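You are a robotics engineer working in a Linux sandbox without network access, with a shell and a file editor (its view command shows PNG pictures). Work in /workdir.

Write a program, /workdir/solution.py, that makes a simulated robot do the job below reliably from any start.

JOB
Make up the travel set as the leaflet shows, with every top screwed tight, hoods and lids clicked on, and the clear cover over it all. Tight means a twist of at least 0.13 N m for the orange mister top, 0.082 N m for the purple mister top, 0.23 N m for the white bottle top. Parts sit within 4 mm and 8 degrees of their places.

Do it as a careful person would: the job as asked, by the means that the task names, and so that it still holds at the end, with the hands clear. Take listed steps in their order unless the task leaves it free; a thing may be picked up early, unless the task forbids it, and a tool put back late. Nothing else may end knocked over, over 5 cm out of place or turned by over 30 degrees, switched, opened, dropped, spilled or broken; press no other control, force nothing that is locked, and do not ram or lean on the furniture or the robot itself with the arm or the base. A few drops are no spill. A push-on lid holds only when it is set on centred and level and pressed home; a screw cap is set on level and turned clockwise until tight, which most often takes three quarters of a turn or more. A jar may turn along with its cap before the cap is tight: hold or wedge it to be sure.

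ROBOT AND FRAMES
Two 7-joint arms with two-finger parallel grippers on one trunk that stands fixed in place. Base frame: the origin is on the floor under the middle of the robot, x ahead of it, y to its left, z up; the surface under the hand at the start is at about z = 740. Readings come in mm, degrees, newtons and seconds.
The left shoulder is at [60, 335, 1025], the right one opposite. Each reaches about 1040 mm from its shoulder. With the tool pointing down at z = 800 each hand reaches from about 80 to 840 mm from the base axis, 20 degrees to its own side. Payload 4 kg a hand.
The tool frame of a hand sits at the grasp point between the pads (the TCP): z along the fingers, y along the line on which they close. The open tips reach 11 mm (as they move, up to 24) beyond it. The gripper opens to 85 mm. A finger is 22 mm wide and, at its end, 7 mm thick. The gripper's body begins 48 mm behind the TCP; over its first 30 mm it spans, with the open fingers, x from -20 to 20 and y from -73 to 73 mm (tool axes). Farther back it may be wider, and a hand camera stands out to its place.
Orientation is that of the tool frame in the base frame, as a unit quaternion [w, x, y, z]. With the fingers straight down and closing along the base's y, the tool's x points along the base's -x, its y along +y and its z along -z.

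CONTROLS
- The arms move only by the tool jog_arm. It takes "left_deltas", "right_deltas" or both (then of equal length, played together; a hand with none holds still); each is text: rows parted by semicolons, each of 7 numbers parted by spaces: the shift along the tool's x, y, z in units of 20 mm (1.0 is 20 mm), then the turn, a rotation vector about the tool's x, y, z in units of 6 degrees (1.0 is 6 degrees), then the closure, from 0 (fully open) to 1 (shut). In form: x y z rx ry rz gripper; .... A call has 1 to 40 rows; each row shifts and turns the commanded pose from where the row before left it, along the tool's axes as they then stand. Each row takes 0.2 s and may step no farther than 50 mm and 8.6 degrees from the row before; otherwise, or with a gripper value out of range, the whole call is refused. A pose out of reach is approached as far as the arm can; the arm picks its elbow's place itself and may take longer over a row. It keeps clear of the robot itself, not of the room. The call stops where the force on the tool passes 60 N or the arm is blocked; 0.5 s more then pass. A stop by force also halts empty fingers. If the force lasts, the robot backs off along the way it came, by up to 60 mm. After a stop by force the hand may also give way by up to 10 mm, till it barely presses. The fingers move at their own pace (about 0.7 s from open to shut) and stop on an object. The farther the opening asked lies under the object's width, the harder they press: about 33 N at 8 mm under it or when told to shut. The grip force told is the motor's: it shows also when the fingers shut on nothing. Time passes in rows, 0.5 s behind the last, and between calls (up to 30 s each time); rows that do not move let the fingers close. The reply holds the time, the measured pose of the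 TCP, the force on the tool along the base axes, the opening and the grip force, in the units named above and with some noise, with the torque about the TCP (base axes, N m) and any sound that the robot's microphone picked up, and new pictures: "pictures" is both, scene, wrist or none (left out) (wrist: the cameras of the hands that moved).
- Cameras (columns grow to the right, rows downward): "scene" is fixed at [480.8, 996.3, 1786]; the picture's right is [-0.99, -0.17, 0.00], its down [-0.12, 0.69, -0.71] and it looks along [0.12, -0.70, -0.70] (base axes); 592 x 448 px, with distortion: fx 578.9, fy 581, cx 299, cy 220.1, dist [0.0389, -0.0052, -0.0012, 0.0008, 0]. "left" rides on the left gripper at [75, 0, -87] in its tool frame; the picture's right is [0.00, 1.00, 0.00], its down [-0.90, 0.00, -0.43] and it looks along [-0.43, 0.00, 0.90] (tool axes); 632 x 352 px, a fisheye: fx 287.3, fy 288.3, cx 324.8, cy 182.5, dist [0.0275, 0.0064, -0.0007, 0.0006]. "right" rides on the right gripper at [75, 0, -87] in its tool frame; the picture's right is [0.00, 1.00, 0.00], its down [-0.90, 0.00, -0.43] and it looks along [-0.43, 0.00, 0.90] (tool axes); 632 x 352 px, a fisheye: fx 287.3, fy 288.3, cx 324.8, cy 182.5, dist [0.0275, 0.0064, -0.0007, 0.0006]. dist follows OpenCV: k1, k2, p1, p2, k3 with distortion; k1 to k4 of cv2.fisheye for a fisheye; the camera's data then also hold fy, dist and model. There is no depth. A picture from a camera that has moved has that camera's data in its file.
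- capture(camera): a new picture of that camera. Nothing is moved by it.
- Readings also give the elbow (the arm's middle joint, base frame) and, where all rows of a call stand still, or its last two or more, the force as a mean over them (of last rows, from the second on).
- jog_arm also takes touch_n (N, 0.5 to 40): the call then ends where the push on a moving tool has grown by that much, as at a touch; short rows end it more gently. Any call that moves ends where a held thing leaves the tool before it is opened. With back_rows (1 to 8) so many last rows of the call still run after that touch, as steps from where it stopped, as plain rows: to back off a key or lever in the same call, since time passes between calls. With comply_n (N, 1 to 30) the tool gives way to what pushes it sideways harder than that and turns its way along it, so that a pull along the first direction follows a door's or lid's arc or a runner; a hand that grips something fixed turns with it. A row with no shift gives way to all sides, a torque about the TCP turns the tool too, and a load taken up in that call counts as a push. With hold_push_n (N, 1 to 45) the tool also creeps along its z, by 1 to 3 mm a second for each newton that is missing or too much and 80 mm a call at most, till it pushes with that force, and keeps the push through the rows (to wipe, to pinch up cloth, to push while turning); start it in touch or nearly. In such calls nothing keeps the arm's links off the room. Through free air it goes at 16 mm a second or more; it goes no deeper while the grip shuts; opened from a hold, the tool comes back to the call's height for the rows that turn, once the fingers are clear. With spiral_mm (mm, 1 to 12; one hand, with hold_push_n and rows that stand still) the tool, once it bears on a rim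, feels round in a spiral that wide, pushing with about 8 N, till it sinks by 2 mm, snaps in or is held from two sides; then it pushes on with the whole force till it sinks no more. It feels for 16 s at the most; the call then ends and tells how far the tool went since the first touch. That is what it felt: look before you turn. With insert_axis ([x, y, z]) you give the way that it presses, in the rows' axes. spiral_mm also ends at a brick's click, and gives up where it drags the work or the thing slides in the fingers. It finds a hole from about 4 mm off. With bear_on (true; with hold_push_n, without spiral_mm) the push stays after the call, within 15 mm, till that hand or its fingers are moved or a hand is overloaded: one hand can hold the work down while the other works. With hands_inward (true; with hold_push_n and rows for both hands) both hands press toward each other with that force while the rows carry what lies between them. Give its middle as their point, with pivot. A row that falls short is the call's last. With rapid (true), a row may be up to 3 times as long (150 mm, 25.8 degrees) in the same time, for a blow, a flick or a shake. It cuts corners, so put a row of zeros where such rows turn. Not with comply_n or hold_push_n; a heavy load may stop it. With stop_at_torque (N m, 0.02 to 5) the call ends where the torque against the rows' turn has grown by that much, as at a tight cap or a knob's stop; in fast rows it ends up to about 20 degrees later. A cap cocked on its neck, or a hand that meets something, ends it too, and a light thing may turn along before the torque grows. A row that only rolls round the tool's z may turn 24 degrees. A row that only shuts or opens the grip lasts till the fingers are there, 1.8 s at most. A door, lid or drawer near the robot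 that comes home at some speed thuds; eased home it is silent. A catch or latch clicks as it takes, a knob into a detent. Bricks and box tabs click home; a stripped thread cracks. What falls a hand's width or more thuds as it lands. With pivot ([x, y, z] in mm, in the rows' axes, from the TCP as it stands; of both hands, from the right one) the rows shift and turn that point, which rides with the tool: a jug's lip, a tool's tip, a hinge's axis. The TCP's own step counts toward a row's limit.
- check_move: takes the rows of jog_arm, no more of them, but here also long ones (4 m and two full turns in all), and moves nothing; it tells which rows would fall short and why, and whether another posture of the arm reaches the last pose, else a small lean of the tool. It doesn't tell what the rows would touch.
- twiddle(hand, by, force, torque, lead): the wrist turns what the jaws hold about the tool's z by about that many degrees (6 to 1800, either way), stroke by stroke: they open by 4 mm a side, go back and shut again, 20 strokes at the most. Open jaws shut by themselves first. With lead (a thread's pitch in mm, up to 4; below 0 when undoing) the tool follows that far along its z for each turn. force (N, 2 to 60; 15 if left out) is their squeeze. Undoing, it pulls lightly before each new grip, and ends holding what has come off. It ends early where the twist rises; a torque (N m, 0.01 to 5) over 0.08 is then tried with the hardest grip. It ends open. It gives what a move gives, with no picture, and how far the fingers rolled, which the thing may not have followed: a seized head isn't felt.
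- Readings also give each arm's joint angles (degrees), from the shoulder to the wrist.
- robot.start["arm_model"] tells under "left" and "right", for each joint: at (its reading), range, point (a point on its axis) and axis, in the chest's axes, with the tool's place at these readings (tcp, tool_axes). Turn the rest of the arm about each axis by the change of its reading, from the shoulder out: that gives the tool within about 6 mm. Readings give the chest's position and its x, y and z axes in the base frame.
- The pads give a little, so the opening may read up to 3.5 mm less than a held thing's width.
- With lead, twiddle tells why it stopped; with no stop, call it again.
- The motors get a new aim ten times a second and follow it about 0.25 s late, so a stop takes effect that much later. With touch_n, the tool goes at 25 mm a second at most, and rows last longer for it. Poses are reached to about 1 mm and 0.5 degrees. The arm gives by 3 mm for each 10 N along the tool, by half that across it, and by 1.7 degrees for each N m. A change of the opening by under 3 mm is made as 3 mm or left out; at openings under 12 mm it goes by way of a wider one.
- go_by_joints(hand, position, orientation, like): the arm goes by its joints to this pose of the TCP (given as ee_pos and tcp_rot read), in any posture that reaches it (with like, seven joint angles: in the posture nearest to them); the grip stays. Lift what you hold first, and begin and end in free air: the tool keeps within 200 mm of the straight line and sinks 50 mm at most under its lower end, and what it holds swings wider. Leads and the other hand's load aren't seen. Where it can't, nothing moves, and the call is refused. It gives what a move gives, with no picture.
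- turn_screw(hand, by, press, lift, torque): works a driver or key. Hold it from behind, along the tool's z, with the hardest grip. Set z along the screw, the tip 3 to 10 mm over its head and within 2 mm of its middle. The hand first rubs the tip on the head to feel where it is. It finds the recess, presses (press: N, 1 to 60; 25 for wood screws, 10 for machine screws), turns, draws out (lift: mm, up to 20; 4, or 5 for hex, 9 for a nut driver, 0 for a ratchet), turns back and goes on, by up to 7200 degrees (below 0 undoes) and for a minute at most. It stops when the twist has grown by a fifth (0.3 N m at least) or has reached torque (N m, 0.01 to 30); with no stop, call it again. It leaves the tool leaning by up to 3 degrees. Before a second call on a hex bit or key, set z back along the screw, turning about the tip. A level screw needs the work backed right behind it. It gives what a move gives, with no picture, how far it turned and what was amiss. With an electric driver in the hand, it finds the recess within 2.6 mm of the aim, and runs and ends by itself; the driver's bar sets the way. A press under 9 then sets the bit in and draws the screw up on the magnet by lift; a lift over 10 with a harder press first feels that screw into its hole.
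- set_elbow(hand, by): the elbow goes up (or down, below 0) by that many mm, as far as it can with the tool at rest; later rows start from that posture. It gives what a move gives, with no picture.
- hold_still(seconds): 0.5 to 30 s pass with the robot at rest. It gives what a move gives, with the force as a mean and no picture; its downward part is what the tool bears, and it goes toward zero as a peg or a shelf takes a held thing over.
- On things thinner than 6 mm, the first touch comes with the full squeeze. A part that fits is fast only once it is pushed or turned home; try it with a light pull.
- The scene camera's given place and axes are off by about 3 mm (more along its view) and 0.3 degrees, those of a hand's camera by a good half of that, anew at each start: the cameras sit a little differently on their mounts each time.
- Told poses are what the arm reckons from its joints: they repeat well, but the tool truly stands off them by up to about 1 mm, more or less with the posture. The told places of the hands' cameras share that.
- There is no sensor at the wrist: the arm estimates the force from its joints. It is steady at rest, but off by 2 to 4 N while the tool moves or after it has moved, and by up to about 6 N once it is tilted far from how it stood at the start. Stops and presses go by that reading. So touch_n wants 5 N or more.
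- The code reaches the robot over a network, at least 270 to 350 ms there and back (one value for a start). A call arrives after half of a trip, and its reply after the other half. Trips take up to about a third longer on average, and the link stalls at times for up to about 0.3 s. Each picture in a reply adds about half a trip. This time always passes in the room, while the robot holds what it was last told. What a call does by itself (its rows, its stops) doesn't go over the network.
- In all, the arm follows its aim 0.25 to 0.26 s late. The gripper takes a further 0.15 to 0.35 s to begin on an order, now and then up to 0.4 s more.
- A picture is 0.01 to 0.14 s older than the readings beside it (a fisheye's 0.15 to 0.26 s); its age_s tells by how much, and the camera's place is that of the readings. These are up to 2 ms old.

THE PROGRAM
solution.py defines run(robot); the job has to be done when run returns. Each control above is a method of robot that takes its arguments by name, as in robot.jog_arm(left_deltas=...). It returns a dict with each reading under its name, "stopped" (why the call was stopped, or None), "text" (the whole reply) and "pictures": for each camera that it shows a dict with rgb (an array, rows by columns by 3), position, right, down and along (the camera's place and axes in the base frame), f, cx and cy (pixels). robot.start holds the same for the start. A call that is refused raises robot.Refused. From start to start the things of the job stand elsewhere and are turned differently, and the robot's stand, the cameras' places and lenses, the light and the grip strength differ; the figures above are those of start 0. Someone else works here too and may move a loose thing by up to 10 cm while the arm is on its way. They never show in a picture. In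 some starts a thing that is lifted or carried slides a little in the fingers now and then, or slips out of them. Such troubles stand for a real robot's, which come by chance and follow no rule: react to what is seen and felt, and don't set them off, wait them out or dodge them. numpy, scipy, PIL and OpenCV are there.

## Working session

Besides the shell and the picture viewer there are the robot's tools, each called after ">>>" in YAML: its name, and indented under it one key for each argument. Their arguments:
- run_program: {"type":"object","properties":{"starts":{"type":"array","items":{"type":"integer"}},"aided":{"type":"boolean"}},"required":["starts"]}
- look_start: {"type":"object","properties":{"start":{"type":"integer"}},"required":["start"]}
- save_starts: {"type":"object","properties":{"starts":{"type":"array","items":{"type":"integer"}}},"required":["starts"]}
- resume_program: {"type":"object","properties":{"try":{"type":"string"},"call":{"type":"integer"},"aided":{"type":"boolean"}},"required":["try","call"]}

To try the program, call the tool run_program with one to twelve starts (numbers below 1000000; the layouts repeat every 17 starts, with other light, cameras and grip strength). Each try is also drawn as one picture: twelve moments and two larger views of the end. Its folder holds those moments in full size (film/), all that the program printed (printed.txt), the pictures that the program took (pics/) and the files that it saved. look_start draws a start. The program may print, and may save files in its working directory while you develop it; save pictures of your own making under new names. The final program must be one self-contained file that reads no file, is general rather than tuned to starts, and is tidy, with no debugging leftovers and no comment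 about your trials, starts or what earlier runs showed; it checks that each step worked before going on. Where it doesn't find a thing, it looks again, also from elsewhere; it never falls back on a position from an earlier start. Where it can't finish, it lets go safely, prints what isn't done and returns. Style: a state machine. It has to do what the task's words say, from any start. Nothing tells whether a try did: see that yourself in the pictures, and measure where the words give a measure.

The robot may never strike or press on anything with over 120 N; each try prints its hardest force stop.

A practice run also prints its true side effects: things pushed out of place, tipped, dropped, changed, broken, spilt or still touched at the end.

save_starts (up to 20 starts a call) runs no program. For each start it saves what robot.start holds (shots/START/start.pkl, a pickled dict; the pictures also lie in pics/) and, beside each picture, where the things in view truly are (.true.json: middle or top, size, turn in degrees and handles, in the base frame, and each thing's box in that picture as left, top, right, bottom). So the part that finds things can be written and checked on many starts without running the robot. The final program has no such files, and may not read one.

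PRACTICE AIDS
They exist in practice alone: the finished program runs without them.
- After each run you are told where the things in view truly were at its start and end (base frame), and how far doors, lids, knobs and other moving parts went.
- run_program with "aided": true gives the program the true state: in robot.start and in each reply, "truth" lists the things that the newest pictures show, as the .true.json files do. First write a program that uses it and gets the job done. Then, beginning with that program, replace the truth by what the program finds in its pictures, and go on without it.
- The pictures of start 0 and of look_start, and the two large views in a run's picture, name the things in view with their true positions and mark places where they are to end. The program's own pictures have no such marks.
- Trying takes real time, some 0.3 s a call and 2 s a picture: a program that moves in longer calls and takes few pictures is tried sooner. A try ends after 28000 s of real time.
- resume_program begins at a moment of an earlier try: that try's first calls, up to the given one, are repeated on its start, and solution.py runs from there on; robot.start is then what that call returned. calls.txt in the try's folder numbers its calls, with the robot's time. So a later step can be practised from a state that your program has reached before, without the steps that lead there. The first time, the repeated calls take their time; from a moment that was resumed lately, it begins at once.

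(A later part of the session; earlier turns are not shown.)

View /workdir/v/m0.png

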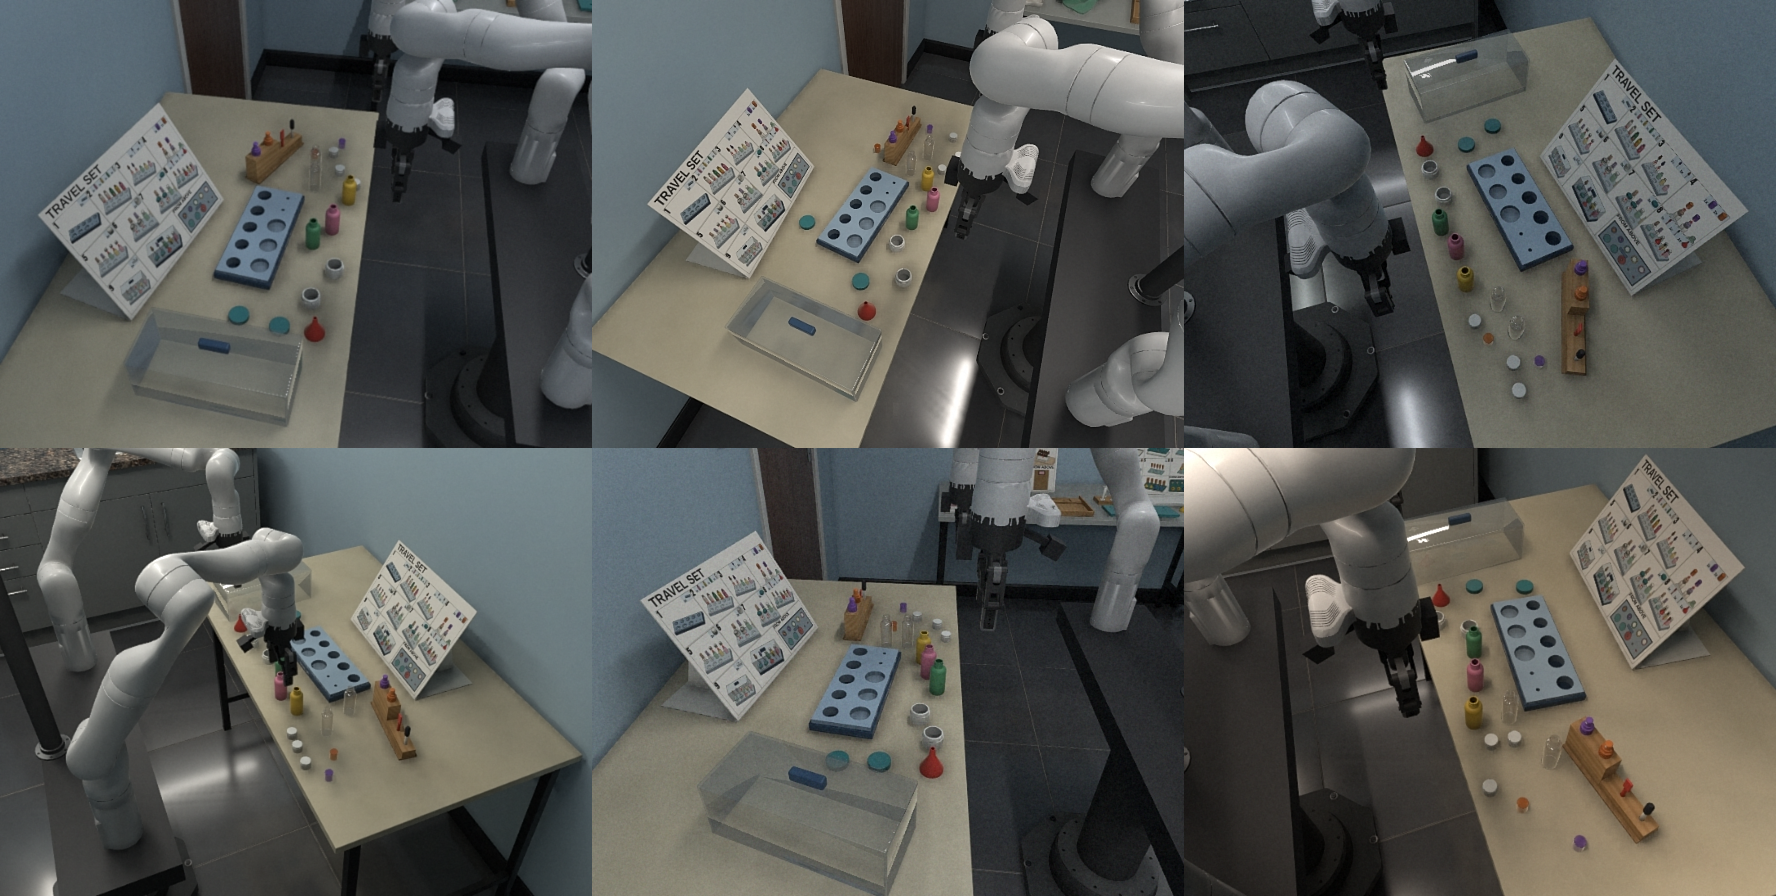

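View /workdir/v/m1.png

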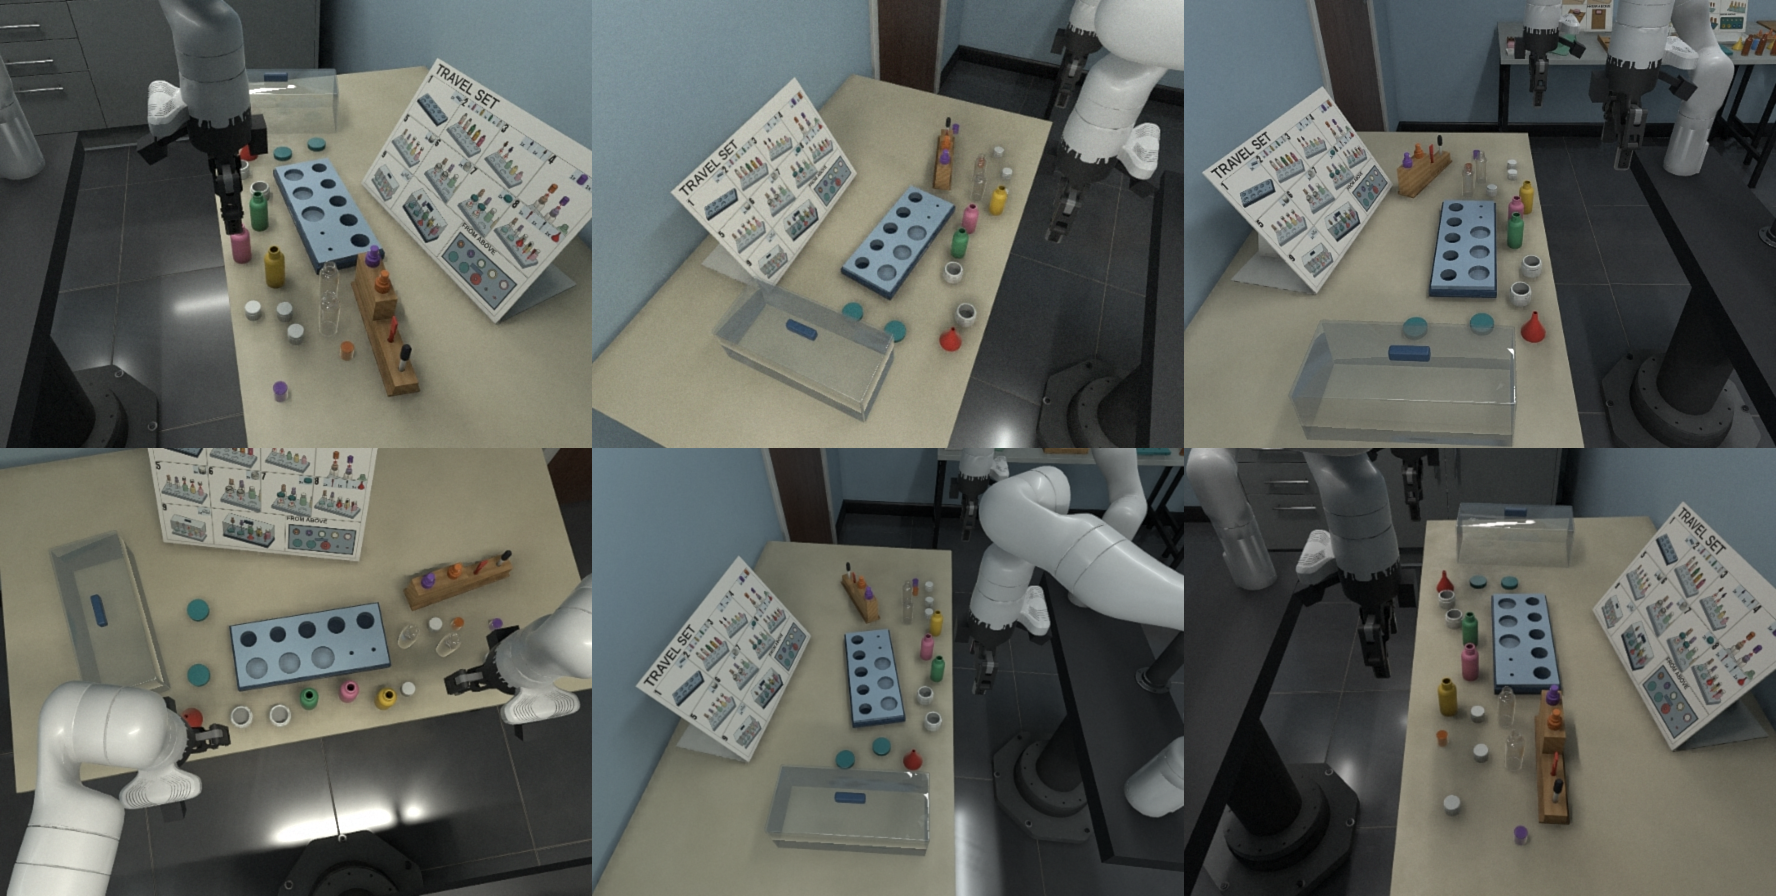

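View /workdir/v/m2.png

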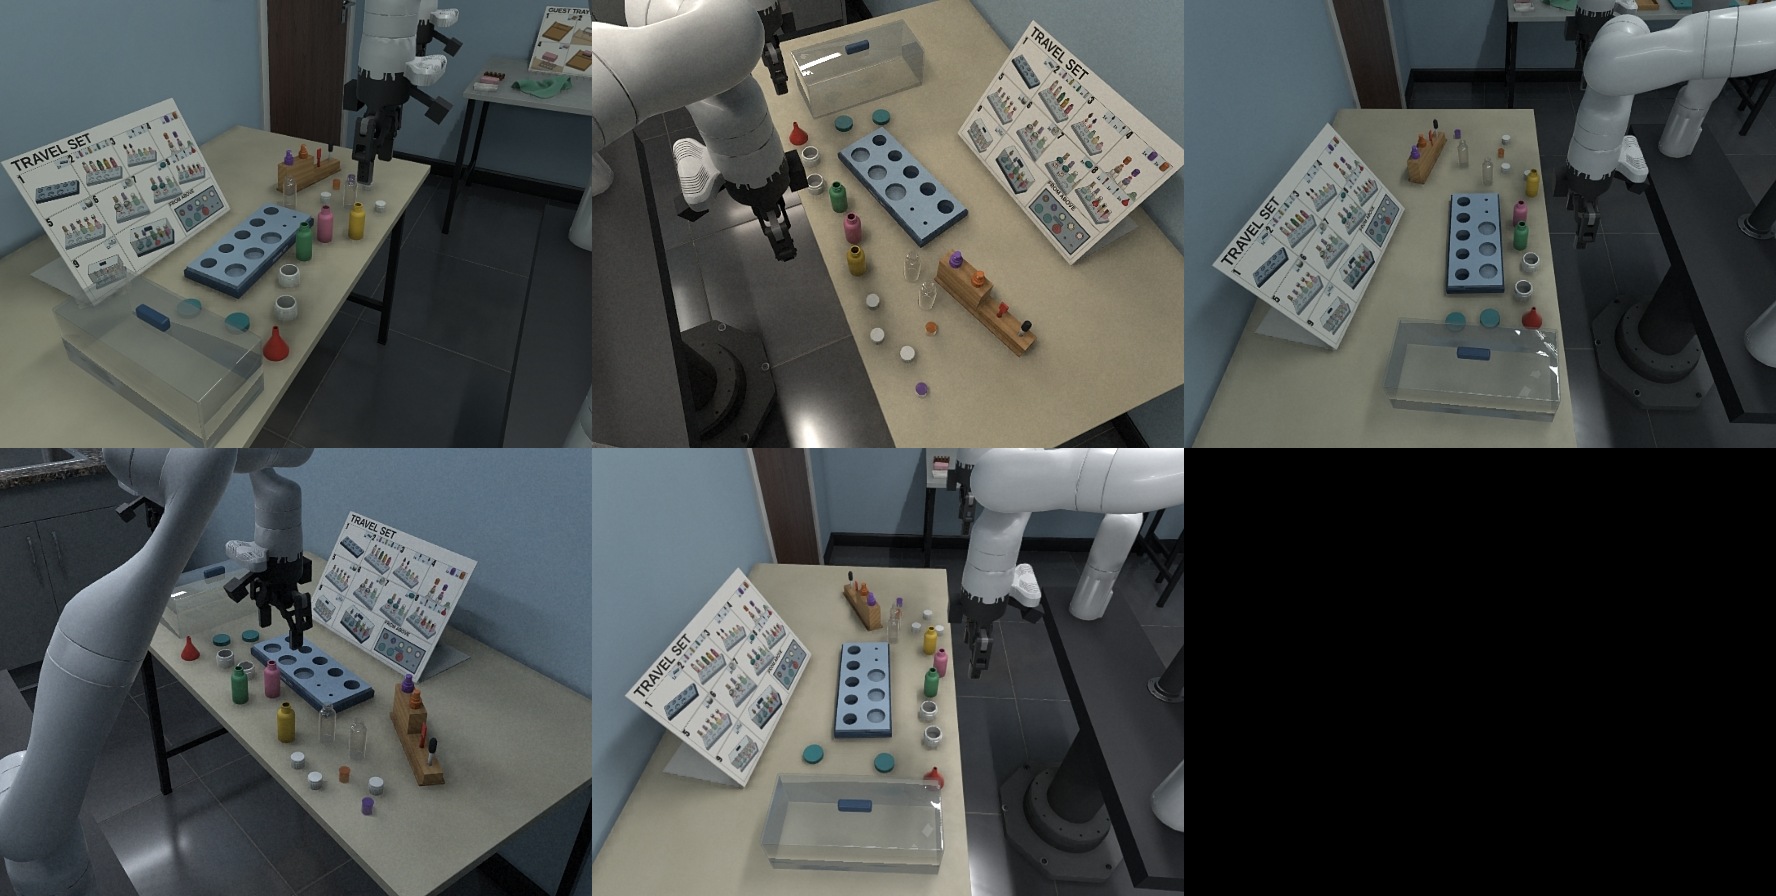

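```bash
cd /workdir; mkdir -p dev; cat > dev/base.py <<'E'
import math, pickle
import numpy as np
import cv2
from scipy.spatial.transform import Rotation as Rot

DOWN = np.diag([-1.0, 1.0, -1.0])
def rz(d): return Rot.from_euler('z', d, degrees=True).as_matrix()
def ry(d): return Rot.from_euler('y', d, degrees=True).as_matrix()
def rx(d): return Rot.from_euler('x', d, degrees=True).as_matrix()
def qmat(q): return Rot.from_quat([q[1], q[2], q[3], q[0]]).as_matrix()
def matq(R):
    q = Rot.from_matrix(R).as_quat(); return [q[3], q[0], q[1], q[2]]

class Bot:
    def __init__(s, robot):
        s.robot = robot; s.r = robot.start
        s.g = {h: 1 - s.r[h + '_opening'] / 85.0 for h in ('left', 'right')}
        s.g = {h: min(1, max(0, v)) for h, v in s.g.items()}
        s.n = 0
    def pose(s, h):
        return np.array(s.r[h + '_ee_pos'], float), qmat(s.r[h + '_tcp_rot'])
    def rows(s, h, way, step=40, astep=8):
        p, R = s.pose(h); out = []
        for p1, R1, g in way:
            p1 = np.array(p1, float)
            rv = Rot.from_matrix(R.T @ R1).as_rotvec(degrees=True)
            n = max(1, math.ceil(max(np.linalg.norm(p1 - p) / step, np.linalg.norm(rv) / astep)))
            d = (p1 - p) / n
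            for i in range(n):
                out.append(list(R.T @ d / 20) + list(rv / n / 6) + [g])
                R = R @ Rot.from_rotvec(rv / n, degrees=True).as_matrix()
            p = p1
        return out
    def jog(s, h, rows, **k):
        for i in range(0, len(rows), 40):
            t = '; '.join(' '.join('%.5f' % x for x in r) for r in rows[i:i + 40])
            s.r = s.robot.jog_arm(**{h + '_deltas': t}, **k)
            s.g[h] = rows[min(i + 39, len(rows) - 1)][6]
            if s.r['stopped']: break
        return s.r
    def move(s, h, p, R=None, g=None, step=40, **k):
        R = s.pose(h)[1] if R is None else R
        g = s.g[h] if g is None else g
        r = s.jog(h, s.rows(h, [(p, R, g)], step), **k)
        q, Q = s.pose(h)
        print('move', h, np.round(p, 1), '->', q, 'rot err %.2f' % np.degrees(Rot.from_matrix(Q.T @ R).magnitude()), r['stopped'], r[h + '_wrist_force'], r[h + '_joint angles'], 't', r['time_s'])
        return r
    def shot(s, cam, name=None):
        r = s.robot.capture(camera=cam)
        pic = r['pictures'][cam]
        if name:
            pickle.dump((pic, {k: v for k, v in r.items() if k != 'pictures'}), open(name + '.pkl', 'wb'))
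        return pic
    def cam_at(s, h, c, R, **k):
        return s.move(h, np.array(c, float) - R @ np.array([75, 0, -87.0]), R, **k)
E
cat > dev/e1.py <<'E'
def run(robot):
    b = Bot(robot)
    print(robot.start.keys())
    b.move('right', [450, -400, 1100], DOWN)
    R = ry(-30) @ DOWN
    b.cam_at('left', [700, 60, 1130], R)
    p = b.shot('left', 'a0')
    print(robot.capture(camera='scene')['text'])
    for i, (x, y, z) in enumerate([(850,180,1080),(850,60,1080),(850,-60,1080),(800,-60,1000),(800,60,1000),(800,180,1000)]):
        b.cam_at('left', [x, y, z], ry(-42) @ DOWN)
        b.shot('left', 'a%d' % (i + 1))
    print(b.r['text'])
E
cat dev/base.py dev/e1.py > solution.py
python3 - <<'E'
import numpy as np, pickle, cv2
d=pickle.load(open('/workdir/shots/0/start.pkl','rb'))
def ray(p,u,v):
    K=np.array([[p['f'],0,p['cx']],[0,p['fy'],p['cy']],[0,0,1]])
    x=np.array([[[u,v]]],float)
    n=(cv2.fisheye.undistortPoints(x,K,p['dist']) if p['model']=='fisheye' else cv2.undistortPoints(x,K,p['dist']))[0,0]
    r=p['right']*n[0]+p['down']*n[1]+p['along']
    return r/np.linalg.norm(r)
p=d['pictures']['scene']
for u,v in [(131,320),(224,200),(38,215),(159,103)]:
    r=ray(p,u,v)
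    print([ (p['position']+r*(z-p['position'][2])/r[2]).round() for z in (745,950,1000,1050)])
E
```

```text
[array([964., 326., 745.]), array([869., 458., 950.]), array([ 846.,  490., 1000.]), array([ 823.,  522., 1050.])]
[array([864., -79., 745.]), array([789., 133., 950.]), array([ 770.,  185., 1000.]), array([ 752.,  236., 1050.])]
[array([1317.,   56.,  745.]), array([1153.,  241.,  950.]), array([1113.,  286., 1000.]), array([1072.,  332., 1050.])]
[array([1185., -484.,  745.]), array([1046., -192.,  950.]), array([1012., -121., 1000.]), array([ 978.,  -50., 1050.])]
```

>>> look_start:
  start: 9

```text
time_s: 0.0
left_ee_pos: [482.4, 250.0, 1046.4]
left_tcp_rot: [-0.001, 0.0, 1.0, -0.001]
left_wrist_force: [0.0, 0.0, 0.0]
left_moment: [0.0, 0.0, 0.0]
left_opening: 85.2
left_grip_force: 0.1
left_joint angles: [-4.9, 18.7, -21.6, 85.3, 6.8, 77.3, 162.8]
left_elbow: [192.0, 347.0, 1424.0]
right_ee_pos: [499.9, -212.8, 1014.8]
right_tcp_rot: [0.0, 0.0, 1.0, 0.0]
right_wrist_force: [0.0, 0.0, 0.0]
right_moment: [0.0, 0.0, 0.0]
right_opening: 85.2
right_grip_force: 0.3
right_joint angles: [-18.1, 30.7, -53.6, 84.2, 24.9, 77.6, 143.0]
right_elbow: [258.1, -402.9, 1388.9]
chest position: [-0.1, -0.0, 1024.7]
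chest axes: [[1.0, 0.0004, 0.0], [-0.0004, 1.0, 0.0], [0.0, 0.0, 1.0]]
pictures: runs/002_start9/pics/000_scene.png, runs/002_start9/pics/000_right.png, runs/002_start9/pics/000_left.png
```

```bash
cd /workdir; cat > dev/e1.py <<'E'
def run(robot):
    b = Bot(robot)
    print(robot.start.keys())
    b.move('right', [450, -400, 1100], DOWN)
    R = ry(-30) @ DOWN
    b.cam_at('left', [720, 120, 1100], R)
    p = b.shot('left', 'a0')
    print(robot.capture(camera='scene')['text'])
    for i, (x, y, z) in enumerate([(900,200,1080),(880,90,1080),(850,-20,1080),(800,0,1000),(830,110,1000),(850,220,1000),(800,220,940),(770,110,940),(750,0,940)]):
        b.cam_at('left', [x, y, z], rz(-14) @ ry(-35) @ DOWN)
        b.shot('left', 'a%d' % (i + 1))
    print(b.r['text'])
E
cat dev/base.py dev/e1.py > solution.py
```

```text
(no output)
```

>>> run_program:
  starts: [0]
  aided: true

```text
start 0: the program ran to its end; ended at 28 s after 22 calls; force stops 0; side effects: none; picture: runs/003_start0/film.png
truly, at the start (base frame, mm): travel case middle [733.0, 34.0, 755.0], turned -96.0 degrees; mister bottle middle [632.0, -172.0, 785.0], turned -102.0 degrees; mister bottle middle [641.0, -237.0, 785.0], turned -86.0 degrees; green squeeze bottle middle [606.0, 38.0, 783.0], turned -95.0 degrees; yellow squeeze bottle middle [536.0, -132.0, 783.0], turned -110.0 degrees; pink squeeze bottle middle [565.0, -18.0, 783.0], turned -95.0 degrees; cream pot middle [584.0, 211.0, 755.0], turned -81.0 degrees; cream pot middle [543.0, 115.0, 755.0], turned -74.0 degrees; travel funnel middle [563.0, 290.0, 767.0], turned -107.0 degrees; dropper middle [725.0, -347.0, 788.0], turned -114.0 degrees; cream spatula middle [746.0, -301.0, 785.0], turned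 -114.0 degrees; case cover middle [734.0, 432.0, 806.0], turned -3.0 degrees; orange mister top middle [773.0, -242.0, 803.0], turned -114.0 degrees; orange mister hood middle [652.0, -306.0, 752.0], turned -89.0 degrees; purple mister top middle [796.0, -192.0, 803.0], turned -114.0 degrees; purple mister hood middle [581.0, -367.0, 752.0], turned -70.0 degrees
truly, at the end (base frame, mm): travel case middle [733.0, 34.0, 755.0], turned -96.0 degrees; mister bottle middle [632.0, -172.0, 785.0], turned -102.0 degrees; mister bottle middle [641.0, -237.0, 785.0], turned -86.0 degrees; green squeeze bottle middle [606.0, 38.0, 783.0], turned -95.0 degrees; yellow squeeze bottle middle [536.0, -132.0, 783.0], turned -110.0 degrees; pink squeeze bottle middle [565.0, -18.0, 783.0], turned -95.0 degrees; cream pot middle [584.0, 211.0, 755.0], turned -81.0 degrees; cream pot middle [543.0, 115.0, 755.0], turned -74.0 degrees; travel funnel middle [563.0, 290.0, 767.0], turned -107.0 degrees; dropper middle [725.0, -347.0, 788.0], turned -114.0 degrees; cream spatula middle [746.0, -301.0, 785.0], turned -114.0 degrees; case cover middle [734.0, 432.0, 806.0], turned -3.0 degrees; orange mister top middle [773.0, -242.0, 803.0], turned -114.0 degrees; orange mister hood middle [652.0, -306.0, 752.0], turned -89.0 degrees; purple mister top middle [796.0, -192.0, 803.0], turned -114.0 degrees; white bottle top middle [524.0, -192.0, 751.0], turned -94.0 degrees
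'right_wrist_force', 'right_moment', 'right_opening', 'right_grip_force', 'right_joint angles', 'right_elbow', 'chest position', 'chest axes', 'truth', 'pictures', 'arm_model'])
move right [ 450 -400 1100] -> [ 449.3 -400.7 1100.7] rot err 0.41 None [0.3, -1.1, 0.2] [-58.2, 25.8, -74.3, 82.3, 24.5, 89.9, 165.7] t 1.7
move left [ 828.5  120.  1062.2] -> [ 828.4  119.8 1063. ] rot err 0.26 None [2.4, 0.5, -0.4] [13.4, 56.0, -28.4, 24.3, 36.2, 75.0, 154.6] t 4.6
taken
move left [1008.   173.1 1051.8] -> [ 864.4  131.3 1059.4] rot err 11.83 None [1.5, 0.9, 0.2] [16.0, 65.6, -27.4, 2.1, 34.3, 82.0, 166.7] t 7.5
move left [ 988.    63.1 1051.8] -> [ 867.3  129.9 1059.1] rot err 11.12 None [1.7, 1.1, -0.8] [15.9, 65.6, -27.4, 2.6, 34.3, 81.1, 166.9] t 9.2
move left [ 958.   -46.9 1051.8] -> [ 869.9  121.7 1057.4] rot err 10.60 None [1.0, 0.6, -0.4] [16.5, 66.1, -27.4, 2.1, 34.1, 80.5, 167.0] t 11.4
move left [908.  -26.9 971.8] -> [ 875.    92.3 1039. ] rot err 8.22 None [0.9, 1.4, -0.4] [18.4, 68.1, -27.0, 1.5, 34.0, 78.1, 167.4] t 13.6
move left [938.   83.1 971.8] -> [ 887.3   90.2 1023.7] rot err 6.09 None [1.0, 1.2, 0.3] [17.9, 69.7, -27.5, 1.2, 33.2, 75.5, 169.6] t 15.7
move left [958.  193.1 971.8] -> [ 908.3  125.4 1005.6] rot err 4.11 None [1.1, 1.0, 0.2] [14.0, 70.8, -20.8, 2.3, 23.3, 72.4, 175.0] t 19.4
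move left [908.  193.1 911.8] -> [908.3 193.  911.6] rot err 0.41 None [1.4, 0.5, -0.2] [-0.1, 65.2, -29.8, 36.8, 29.3, 47.3, 175.4] t 22.1
move left [878.   83.1 911.8] -> [878.7  83.7 911.3] rot err 0.10 None [2.8, 0.4, 0.2] [10.4, 63.5, -24.8, 39.0, 32.0, 46.6, 163.5] t 24.8
move left [858.  -26.9 911.8] -> [857.5 -26.9 911.5] rot err 0.20 None [1.3, 0.1, 0.0] [22.3, 68.0, -21.7, 27.7, 33.3, 53.1, 157.0] t 27.7
time_s: 27.7
left_ee_pos: [857.5, -26.9, 911.5]
left_tcp_rot: [0.299, 0.116, 0.946, -0.035]
left_wrist_force: [1.3, 0.1, 0.0]
left_moment: [-0.28, 0.14, -0.03]
left_opening: 85.1
left_grip_force: 0.0
left_joint angles: [22.3, 68.0, -21.7, 27.7, 33.3, 53.1, 157.0]
left_elbow: [422.0, 188.2, 1184.1]
right_ee_pos: [449.6, -399.8, 1099.7]
right_tcp_rot: [0.001, 0.0, 1.0, 0.001]
right_wrist_force: [1.8, -0.3, 0.3]
right_moment: [0.1, 0.23, 0.03]
right_opening: 85.1
right_grip_force: 0.1
right_joint angles: [-57.8, 25.8, -74.1, 82.4, 24.7, 89.9, 165.3]
right_elbow: [146.0, -486.0, 1406.0]
left joints allow a turn about the tool's z of: [20.0, -350.0]
chest position: [0.2, -0.0, 1024.9]
chest axes: [[1.0, 0.0, 0.0], [0.0, 1.0, 0.0], [0.0, 0.0, 1.0]]
```

View /workdir/runs/002_start9/pics/000_scene.png

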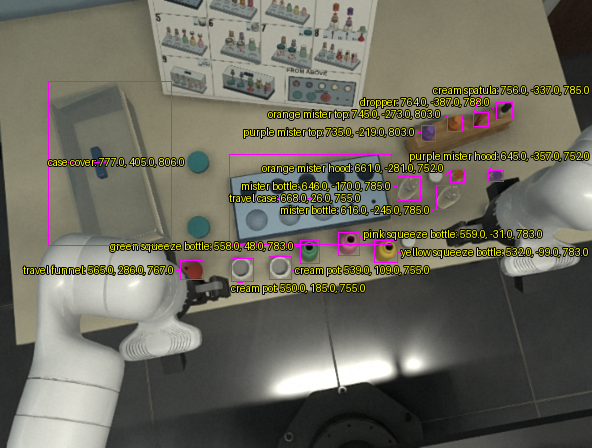

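```bash
cd /workdir; ls runs/003_start0 runs/003_start0/*/ | head -80; cat runs/003_start0/calls.txt | cut -c1-200 | head -8; python3 - <<'E'
import pickle, cv2, numpy as np
ims=[]
for i in [0,4,6,7,8,9]:
    p,r=pickle.load(open(f'/workdir/runs/003_start0/a{i}.pkl','rb'))
    ims.append(cv2.resize(p['rgb'][::-1,::-1,::-1],None,fx=1.5,fy=1.5,interpolation=cv2.INTER_CUBIC))
cv2.imwrite('/workdir/v/a.png',np.vstack([np.hstack(ims[i:i+2]) for i in (0,2,4)]))
E
```

```text
runs/003_start0:
a0.pkl
a1.pkl
a2.pkl
a3.pkl
a4.pkl
a5.pkl
a6.pkl
a7.pkl
a8.pkl
a9.pkl
calls.txt
film
film.png
pics
printed.txt
solution.py

runs/003_start0/film/:
00_0s.png
01_0s.png
02_5s.png
03_5s.png
04_11s.png
05_11s.png
06_19s.png
07_19s.png
08_25s.png
09_25s.png
10_28s.png
11_28s.png

runs/003_start0/pics/:
000_left.json
000_left.png
000_right.json
000_right.png
000_scene.json
000_scene.png
003_left.json
003_left.png
004_scene.json
004_scene.png
006_left.json
006_left.png
008_left.json
008_left.png
011_left.json
011_left.png
013_left.json
013_left.png
015_left.json
015_left.png
018_left.json
018_left.png
020_left.json
020_left.png
023_left.json
023_left.png
025_left.json
025_left.png
1 1.7 s jog_arm
2 4.6 s jog_arm
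3 4.9 s capture
4 5.5 s capture
5 7.5 s jog_arm
6 7.9 s capture
7 9.2 s jog_arm
8 9.6 s capture
```

View /workdir/v/a.png

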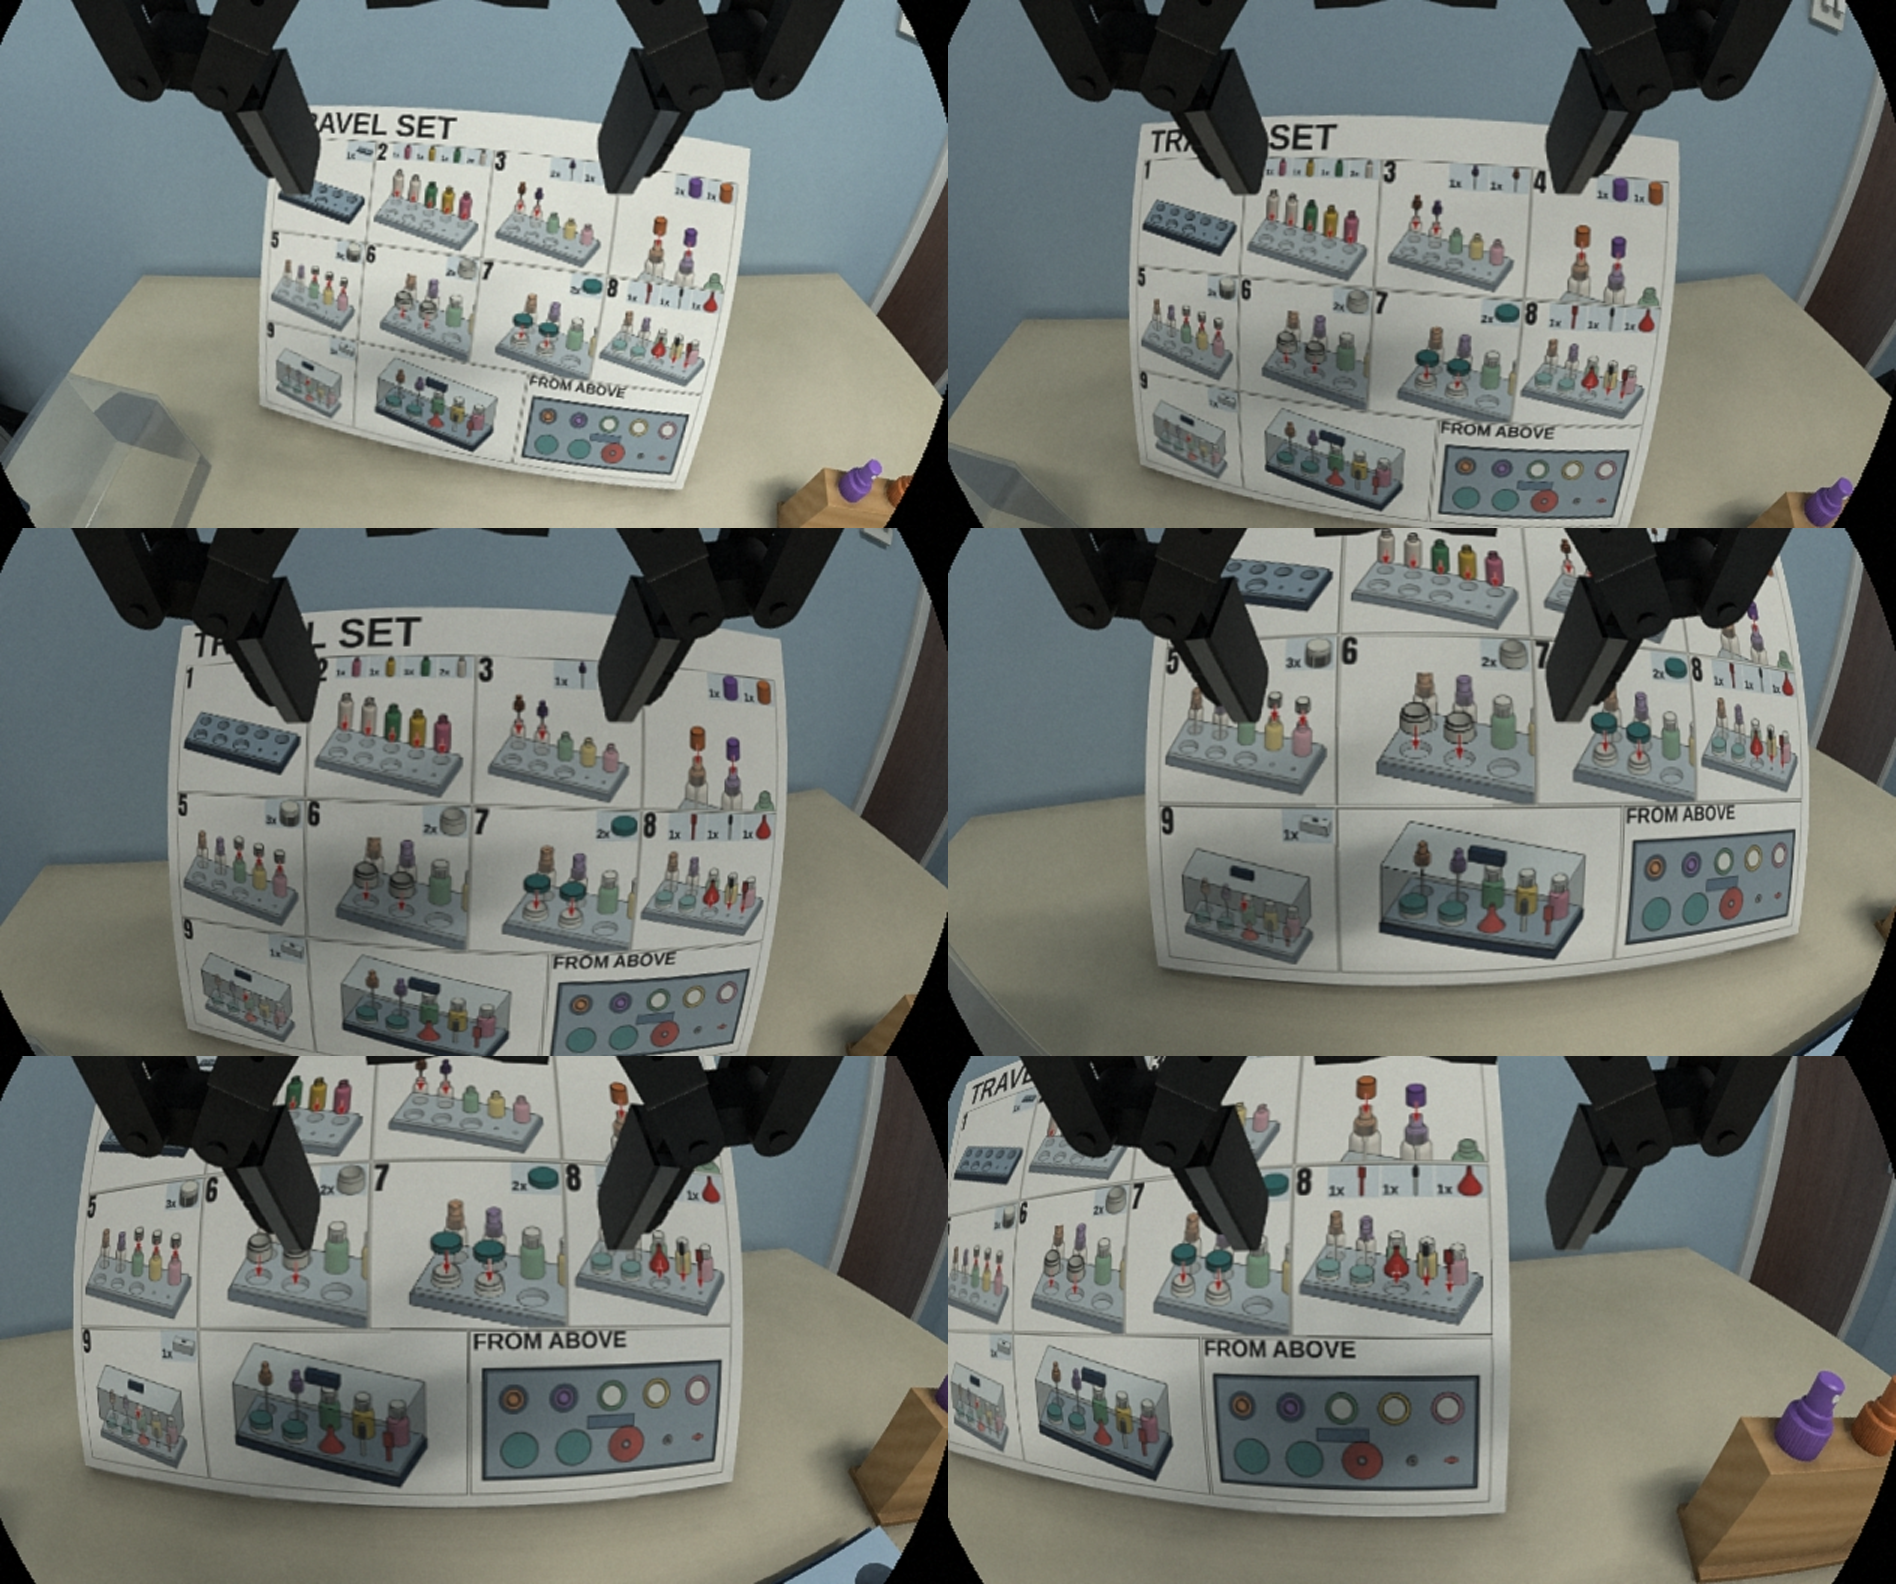

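```bash
cd /workdir; cat > dev/cam.py <<'E'
import numpy as np, cv2, json, pickle
def load(path):
    d=json.load(open(path+'.json'))
    for k in ('position','right','down','along','dist'): d[k]=np.array(d[k],float)
    d['rgb']=cv2.imread(path+'.png')[:,:,::-1].copy()
    return d
def proj(p,P):
    P=np.asarray(P,float); v=P-p['position']
    x=v@p['right']; y=v@p['down']; z=v@p['along']; k=p['dist']
    if p['model']=='fisheye':
        r=np.hypot(x,y)+1e-12; t=np.arctan2(r,z); t2=t*t
        s=t*(1+t2*(k[0]+t2*(k[1]+t2*(k[2]+t2*k[3]))))/r
        a,b=x*s,y*s
    else:
        x=x/z;y=y/z;r2=x*x+y*y; s=1+r2*(k[0]+r2*(k[1]+r2*k[4]))
        a=x*s+2*k[2]*x*y+k[3]*(r2+2*x*x); b=y*s+k[2]*(r2+2*y*y)+2*k[3]*x*y
    return np.stack([p['f']*a+p['cx'],p['fy']*b+p['cy']],-1)
def ray(p,uv):
    K=np.array([[p['f'],0,p['cx']],[0,p['fy'],p['cy']],[0,0,1]])
    x=np.array(uv,float).reshape(-1,1,2)
    n=(cv2.fisheye.undistortPoints(x,K,p['dist']) if p['model']=='fisheye' else cv2.undistortPoints(x,K,p['dist']))[:,0]
    r=p['right']*n[:,:1]+p['down']*n[:,1:]+p['along']
    return r/np.linalg.norm(r,axis=1,keepdims=True)
def hit(p,uv,z):
    r=ray(p,uv); return p['position']+r*((z-p['position'][2])/r[:,2])[:,None]
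def plane(p,o,ex,ey,w,h,res):
    "picture of the plane through o, centred, ex to the right, ey down"
    u=(np.arange(int(w/res))+.5)*res-w/2; v=(np.arange(int(h/res))+.5)*res-h/2
    P=np.array(o,float)+u[None,:,None]*np.array(ex,float)+v[:,None,None]*np.array(ey,float)
    m=proj(p,P).astype(np.float32)
    return cv2.remap(p['rgb'],m[...,0],m[...,1],cv2.INTER_CUBIC)
def grid(im,res,step=10,col=(255,0,255)):
    im=im.copy(); h,w=im.shape[:2]; o=im.copy()
    for k in range(-40,41):
        x=int(round(w/2+k*step/res-.5)); y=int(round(h/2+k*step/res-.5))
        c=(0,255,255) if k==0 else col
        cv2.line(o,(x,0),(x,h),c,1); cv2.line(o,(0,y),(w,y),c,1)
    return cv2.addWeighted(im,.7,o,.3,0)
def tile(ims,n):
    h=max(i.shape[0] for i in ims); w=max(i.shape[1] for i in ims)
    ims=[np.pad(i,((0,h-i.shape[0]),(0,w-i.shape[1]),(0,0))) for i in ims]
    while len(ims)%n: ims.append(np.zeros_like(ims[0]))
    return np.vstack([np.hstack(ims[i:i+n]) for i in range(0,len(ims),n)])
def save(name,im): cv2.imwrite('/workdir/v/'+name+'.png',np.ascontiguousarray(im[:,:,::-1]))
E
cat > dev/e2.py <<'E'
def look(b, h, target, dist, tilt, az, name):
    R = rz(az) @ ry(-tilt) @ DOWN
    along = R @ np.array([-0.43, 0, 0.903])
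    b.cam_at(h, np.array(target) - along * dist, R)
    b.shot(h, name)
def run(robot):
    b = Bot(robot)
    b.move('right', [450, -400, 1100], DOWN)
    look(b, 'left', [770, 60, 770], 260, 5, -10, 'c0')
    look(b, 'left', [760, 100, 770], 190, 0, -40, 'c1')
    look(b, 'left', [740, 100, 770], 200, 0, -80, 'c2')
    look(b, 'left', [750, 0, 770], 200, 15, -20, 'c3')
    look(b, 'left', [740, 430, 850], 260, 10, 0, 'v0')
    look(b, 'left', [700, 430, 850], 260, 0, 80, 'v1')
    look(b, 'left', [590, 270, 760], 200, 0, 0, 'p0')
    look(b, 'left', [570, 250, 760], 190, 35, 0, 'p1')
    look(b, 'left', [560, 130, 760], 180, 35, 0, 'p2')
    b.move('left', [500, 350, 1050], DOWN)
    look(b, 'right', [740, -40, 770], 220, 10, 20, 'c4')
    look(b, 'right', [780, -230, 830], 180, 10, 0, 'r0')
    look(b, 'right', [780, -230, 840], 170, 45, -10, 'r1')
    look(b, 'right', [740, -320, 810], 170, 45, -10, 'r2')
    look(b, 'right', [640, -210, 830], 170, 0, 0, 'm0')
    look(b, 'right', [640, -210, 820], 190, 40, 0, 'm1')
    look(b, 'right', [540, -130, 820], 180, 45, 0, 's0')
    look(b, 'right', [590, -340, 760], 180, 35, 0, 'h0')
    look(b, 'right', [590, -340, 760], 170, 0, 0, 'h1')
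E
cat dev/base.py dev/e2.py > solution.py
python3 - <<'E'
import sys; sys.path.insert(0,'/workdir/dev')
from cam import *
ims=[]
for i in range(17):
    im=cv2.imread(f'/workdir/shots/{i}/pics/000_scene.png')[:,:,::-1]
    p=load(f'/workdir/shots/{i}/pics/000_scene')
    a=plane(p,[1010,80,850],[-0.1,-1,0],[-.66,0.07,-.74],560,420,1.25)
    ims.append(np.clip(a*1.3,0,255).astype(np.uint8))
save('a',tile(ims[:16],4))
E
```

```text
(no output)
```

>>> run_program:
  starts: [0]
  aided: true

```text
start 0: the program ran to its end; ended at 61 s after 38 calls; force stops 0; side effects: none; picture: runs/004_start0/film.png
truly, at the start (base frame, mm): travel case middle [733.0, 34.0, 755.0], turned -96.0 degrees; mister bottle middle [632.0, -172.0, 785.0], turned -102.0 degrees; mister bottle middle [641.0, -237.0, 785.0], turned -86.0 degrees; green squeeze bottle middle [606.0, 38.0, 783.0], turned -95.0 degrees; yellow squeeze bottle middle [536.0, -132.0, 783.0], turned -110.0 degrees; pink squeeze bottle middle [565.0, -18.0, 783.0], turned -95.0 degrees; cream pot middle [584.0, 211.0, 755.0], turned -81.0 degrees; cream pot middle [543.0, 115.0, 755.0], turned -74.0 degrees; travel funnel middle [563.0, 290.0, 767.0], turned -107.0 degrees; dropper middle [725.0, -347.0, 788.0], turned -114.0 degrees; cream spatula middle [746.0, -301.0, 785.0], turned -114.0 degrees; case cover middle [734.0, 432.0, 806.0], turned -3.0 degrees; orange mister top middle [773.0, -242.0, 803.0], turned -114.0 degrees; orange mister hood middle [652.0, -306.0, 752.0], turned -89.0 degrees; purple mister top middle [796.0, -192.0, 803.0], turned -114.0 degrees; purple mister hood middle [581.0, -367.0, 752.0], turned -70.0 degrees
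truly, at the end (base frame, mm): travel case middle [733.0, 34.0, 755.0], turned -96.0 degrees; mister bottle middle [632.0, -172.0, 785.0], turned -102.0 degrees; mister bottle middle [641.0, -237.0, 785.0], turned -86.0 degrees; green squeeze bottle middle [606.0, 38.0, 783.0], turned -95.0 degrees; yellow squeeze bottle middle [536.0, -132.0, 783.0], turned -110.0 degrees; pink squeeze bottle middle [565.0, -18.0, 783.0], turned -95.0 degrees; cream pot middle [584.0, 211.0, 755.0], turned -81.0 degrees; cream pot middle [543.0, 115.0, 755.0], turned -74.0 degrees; travel funnel middle [563.0, 290.0, 767.0], turned -107.0 degrees; dropper middle [725.0, -347.0, 788.0], turned -114.0 degrees; cream spatula middle [746.0, -301.0, 785.0], turned -114.0 degrees; case cover middle [766.0, 390.0, 806.0], turned -3.0 degrees; orange mister top middle [773.0, -242.0, 803.0], turned -114.0 degrees; orange mister hood middle [652.0, -306.0, 752.0], turned -89.0 degrees; purple mister top middle [796.0, -192.0, 803.0], turned -114.0 degrees; purple mister hood middle [581.0, -367.0, 752.0], turned -70.0 degrees
.2] [14.2, 71.4, -46.8, 18.7, 44.5, 92.4, 175.6] t 6.9
move left [738.1 110.8 863.6] -> [736.3  84.9 887. ] rot err 55.22 None [0.4, 1.5, 0.3] [13.1, 73.3, -61.4, 18.8, 58.5, 94.3, 175.2] t 8.8
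move left [717.3  11.9 857.6] -> [717.1  12.3 858.4] rot err 0.18 None [1.3, 1.8, -0.4] [8.2, 68.2, -60.9, 50.0, 62.7, 71.1, 147.7] t 10.9
move left [678.1 430.  989.1] -> [680.2 429.6 988. ] rot err 0.64 None [1.1, 0.5, 0.0] [-35.5, 53.7, -68.1, 60.6, 51.8, 81.8, 161.9] t 15.4
move left [693.6 393.8 997.8] -> [693.7 393.7 998.3] rot err 0.21 None [0.3, 0.1, -0.4] [-18.5, 56.4, -50.6, 36.2, 40.4, 97.7, 91.1] t 19.7
move left [579.  270.  853.6] -> [578.  270.4 853.4] rot err 0.16 None [-0.1, 1.2, 0.1] [-25.7, 57.9, -65.7, 85.2, 54.2, 72.4, 133.5] t 23.1
move left [516.  250.  825.4] -> [516.3 249.4 826.5] rot err 0.47 None [1.9, 1.1, -0.9] [-23.8, 47.7, -58.0, 134.0, 118.3, 51.6, 57.0] t 26.1
move left [514.7 130.  820.5] -> [515.  129.2 819.8] rot err 0.41 None [1.9, 0.6, -0.2] [-2.2, 51.6, -57.2, 124.5, 107.5, 60.5, 53.9] t 28.1
move left [ 500  350 1050] -> [ 500.6  351.5 1048.7] rot err 0.53 None [1.3, 0.1, -0.9] [-46.0, 45.7, -90.0, 82.1, 45.6, 95.1, 141.9] t 31.6
move right [703.6 -53.2 876.6] -> [703.7 -53.6 875. ] rot err 0.26 None [0.8, -0.6, -0.5] [6.8, 64.1, -53.4, 49.2, 51.1, 74.3, 154.6] t 35.2
move right [ 764.5 -230.   904. ] -> [ 764.5 -229.8  903.8] rot err 0.48 None [0.9, -0.9, 2.1] [-5.9, 63.4, -51.7, 42.5, 48.6, 78.3, 153.4] t 37.6
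move right [ 735.  -222.1  888.4] -> [ 735.2 -222.5  889.4] rot err 0.43 None [-0.1, 0.7, -1.4] [2.1, 43.7, -24.7, 97.2, 97.5, 33.7, 72.0] t 40.6
move right [ 695.  -312.1  858.4] -> [ 694.5 -311.3  858. ] rot err 0.36 None [0.6, 2.1, -1.9] [-9.7, 42.8, -25.5, 110.4, 123.3, 31.1, 51.3] t 42.6
move right [ 641.9 -210.   896.5] -> [ 642.7 -211.2  896.6] rot err 0.28 None [-0.5, -0.3, -0.3] [-8.9, 54.3, -48.3, 63.8, 38.3, 76.9, 145.4] t 47.1
move right [ 580.5 -210.   880.5] -> [ 580.7 -210.   880.1] rot err 0.26 None [1.0, 0.1, 0.6] [-4.4, 33.0, -33.8, 123.2, 112.3, 32.1, 56.7] t 51.2
move right [ 484.9 -130.   871.7] -> [ 484.6 -129.9  871.5] rot err 0.26 None [0.3, -0.8, -0.1] [14.1, 36.3, -40.5, 134.8, 113.3, 55.9, 32.6] t 53.4
move right [ 544.7 -340.   820.5] -> [ 545.  -338.5  821.6] rot err 0.32 None [0.8, 0.5, -2.6] [-25.2, 37.8, -32.0, 131.9, 142.8, 27.0, 44.3] t 56.8
move right [ 591.9 -340.   826.5] -> [ 591.6 -339.3  826.3] rot err 0.57 None [1.5, 2.1, 1.2] [23.2, 48.8, 43.0, 86.5, 144.0, -59.6, 28.8] t 60.0
```

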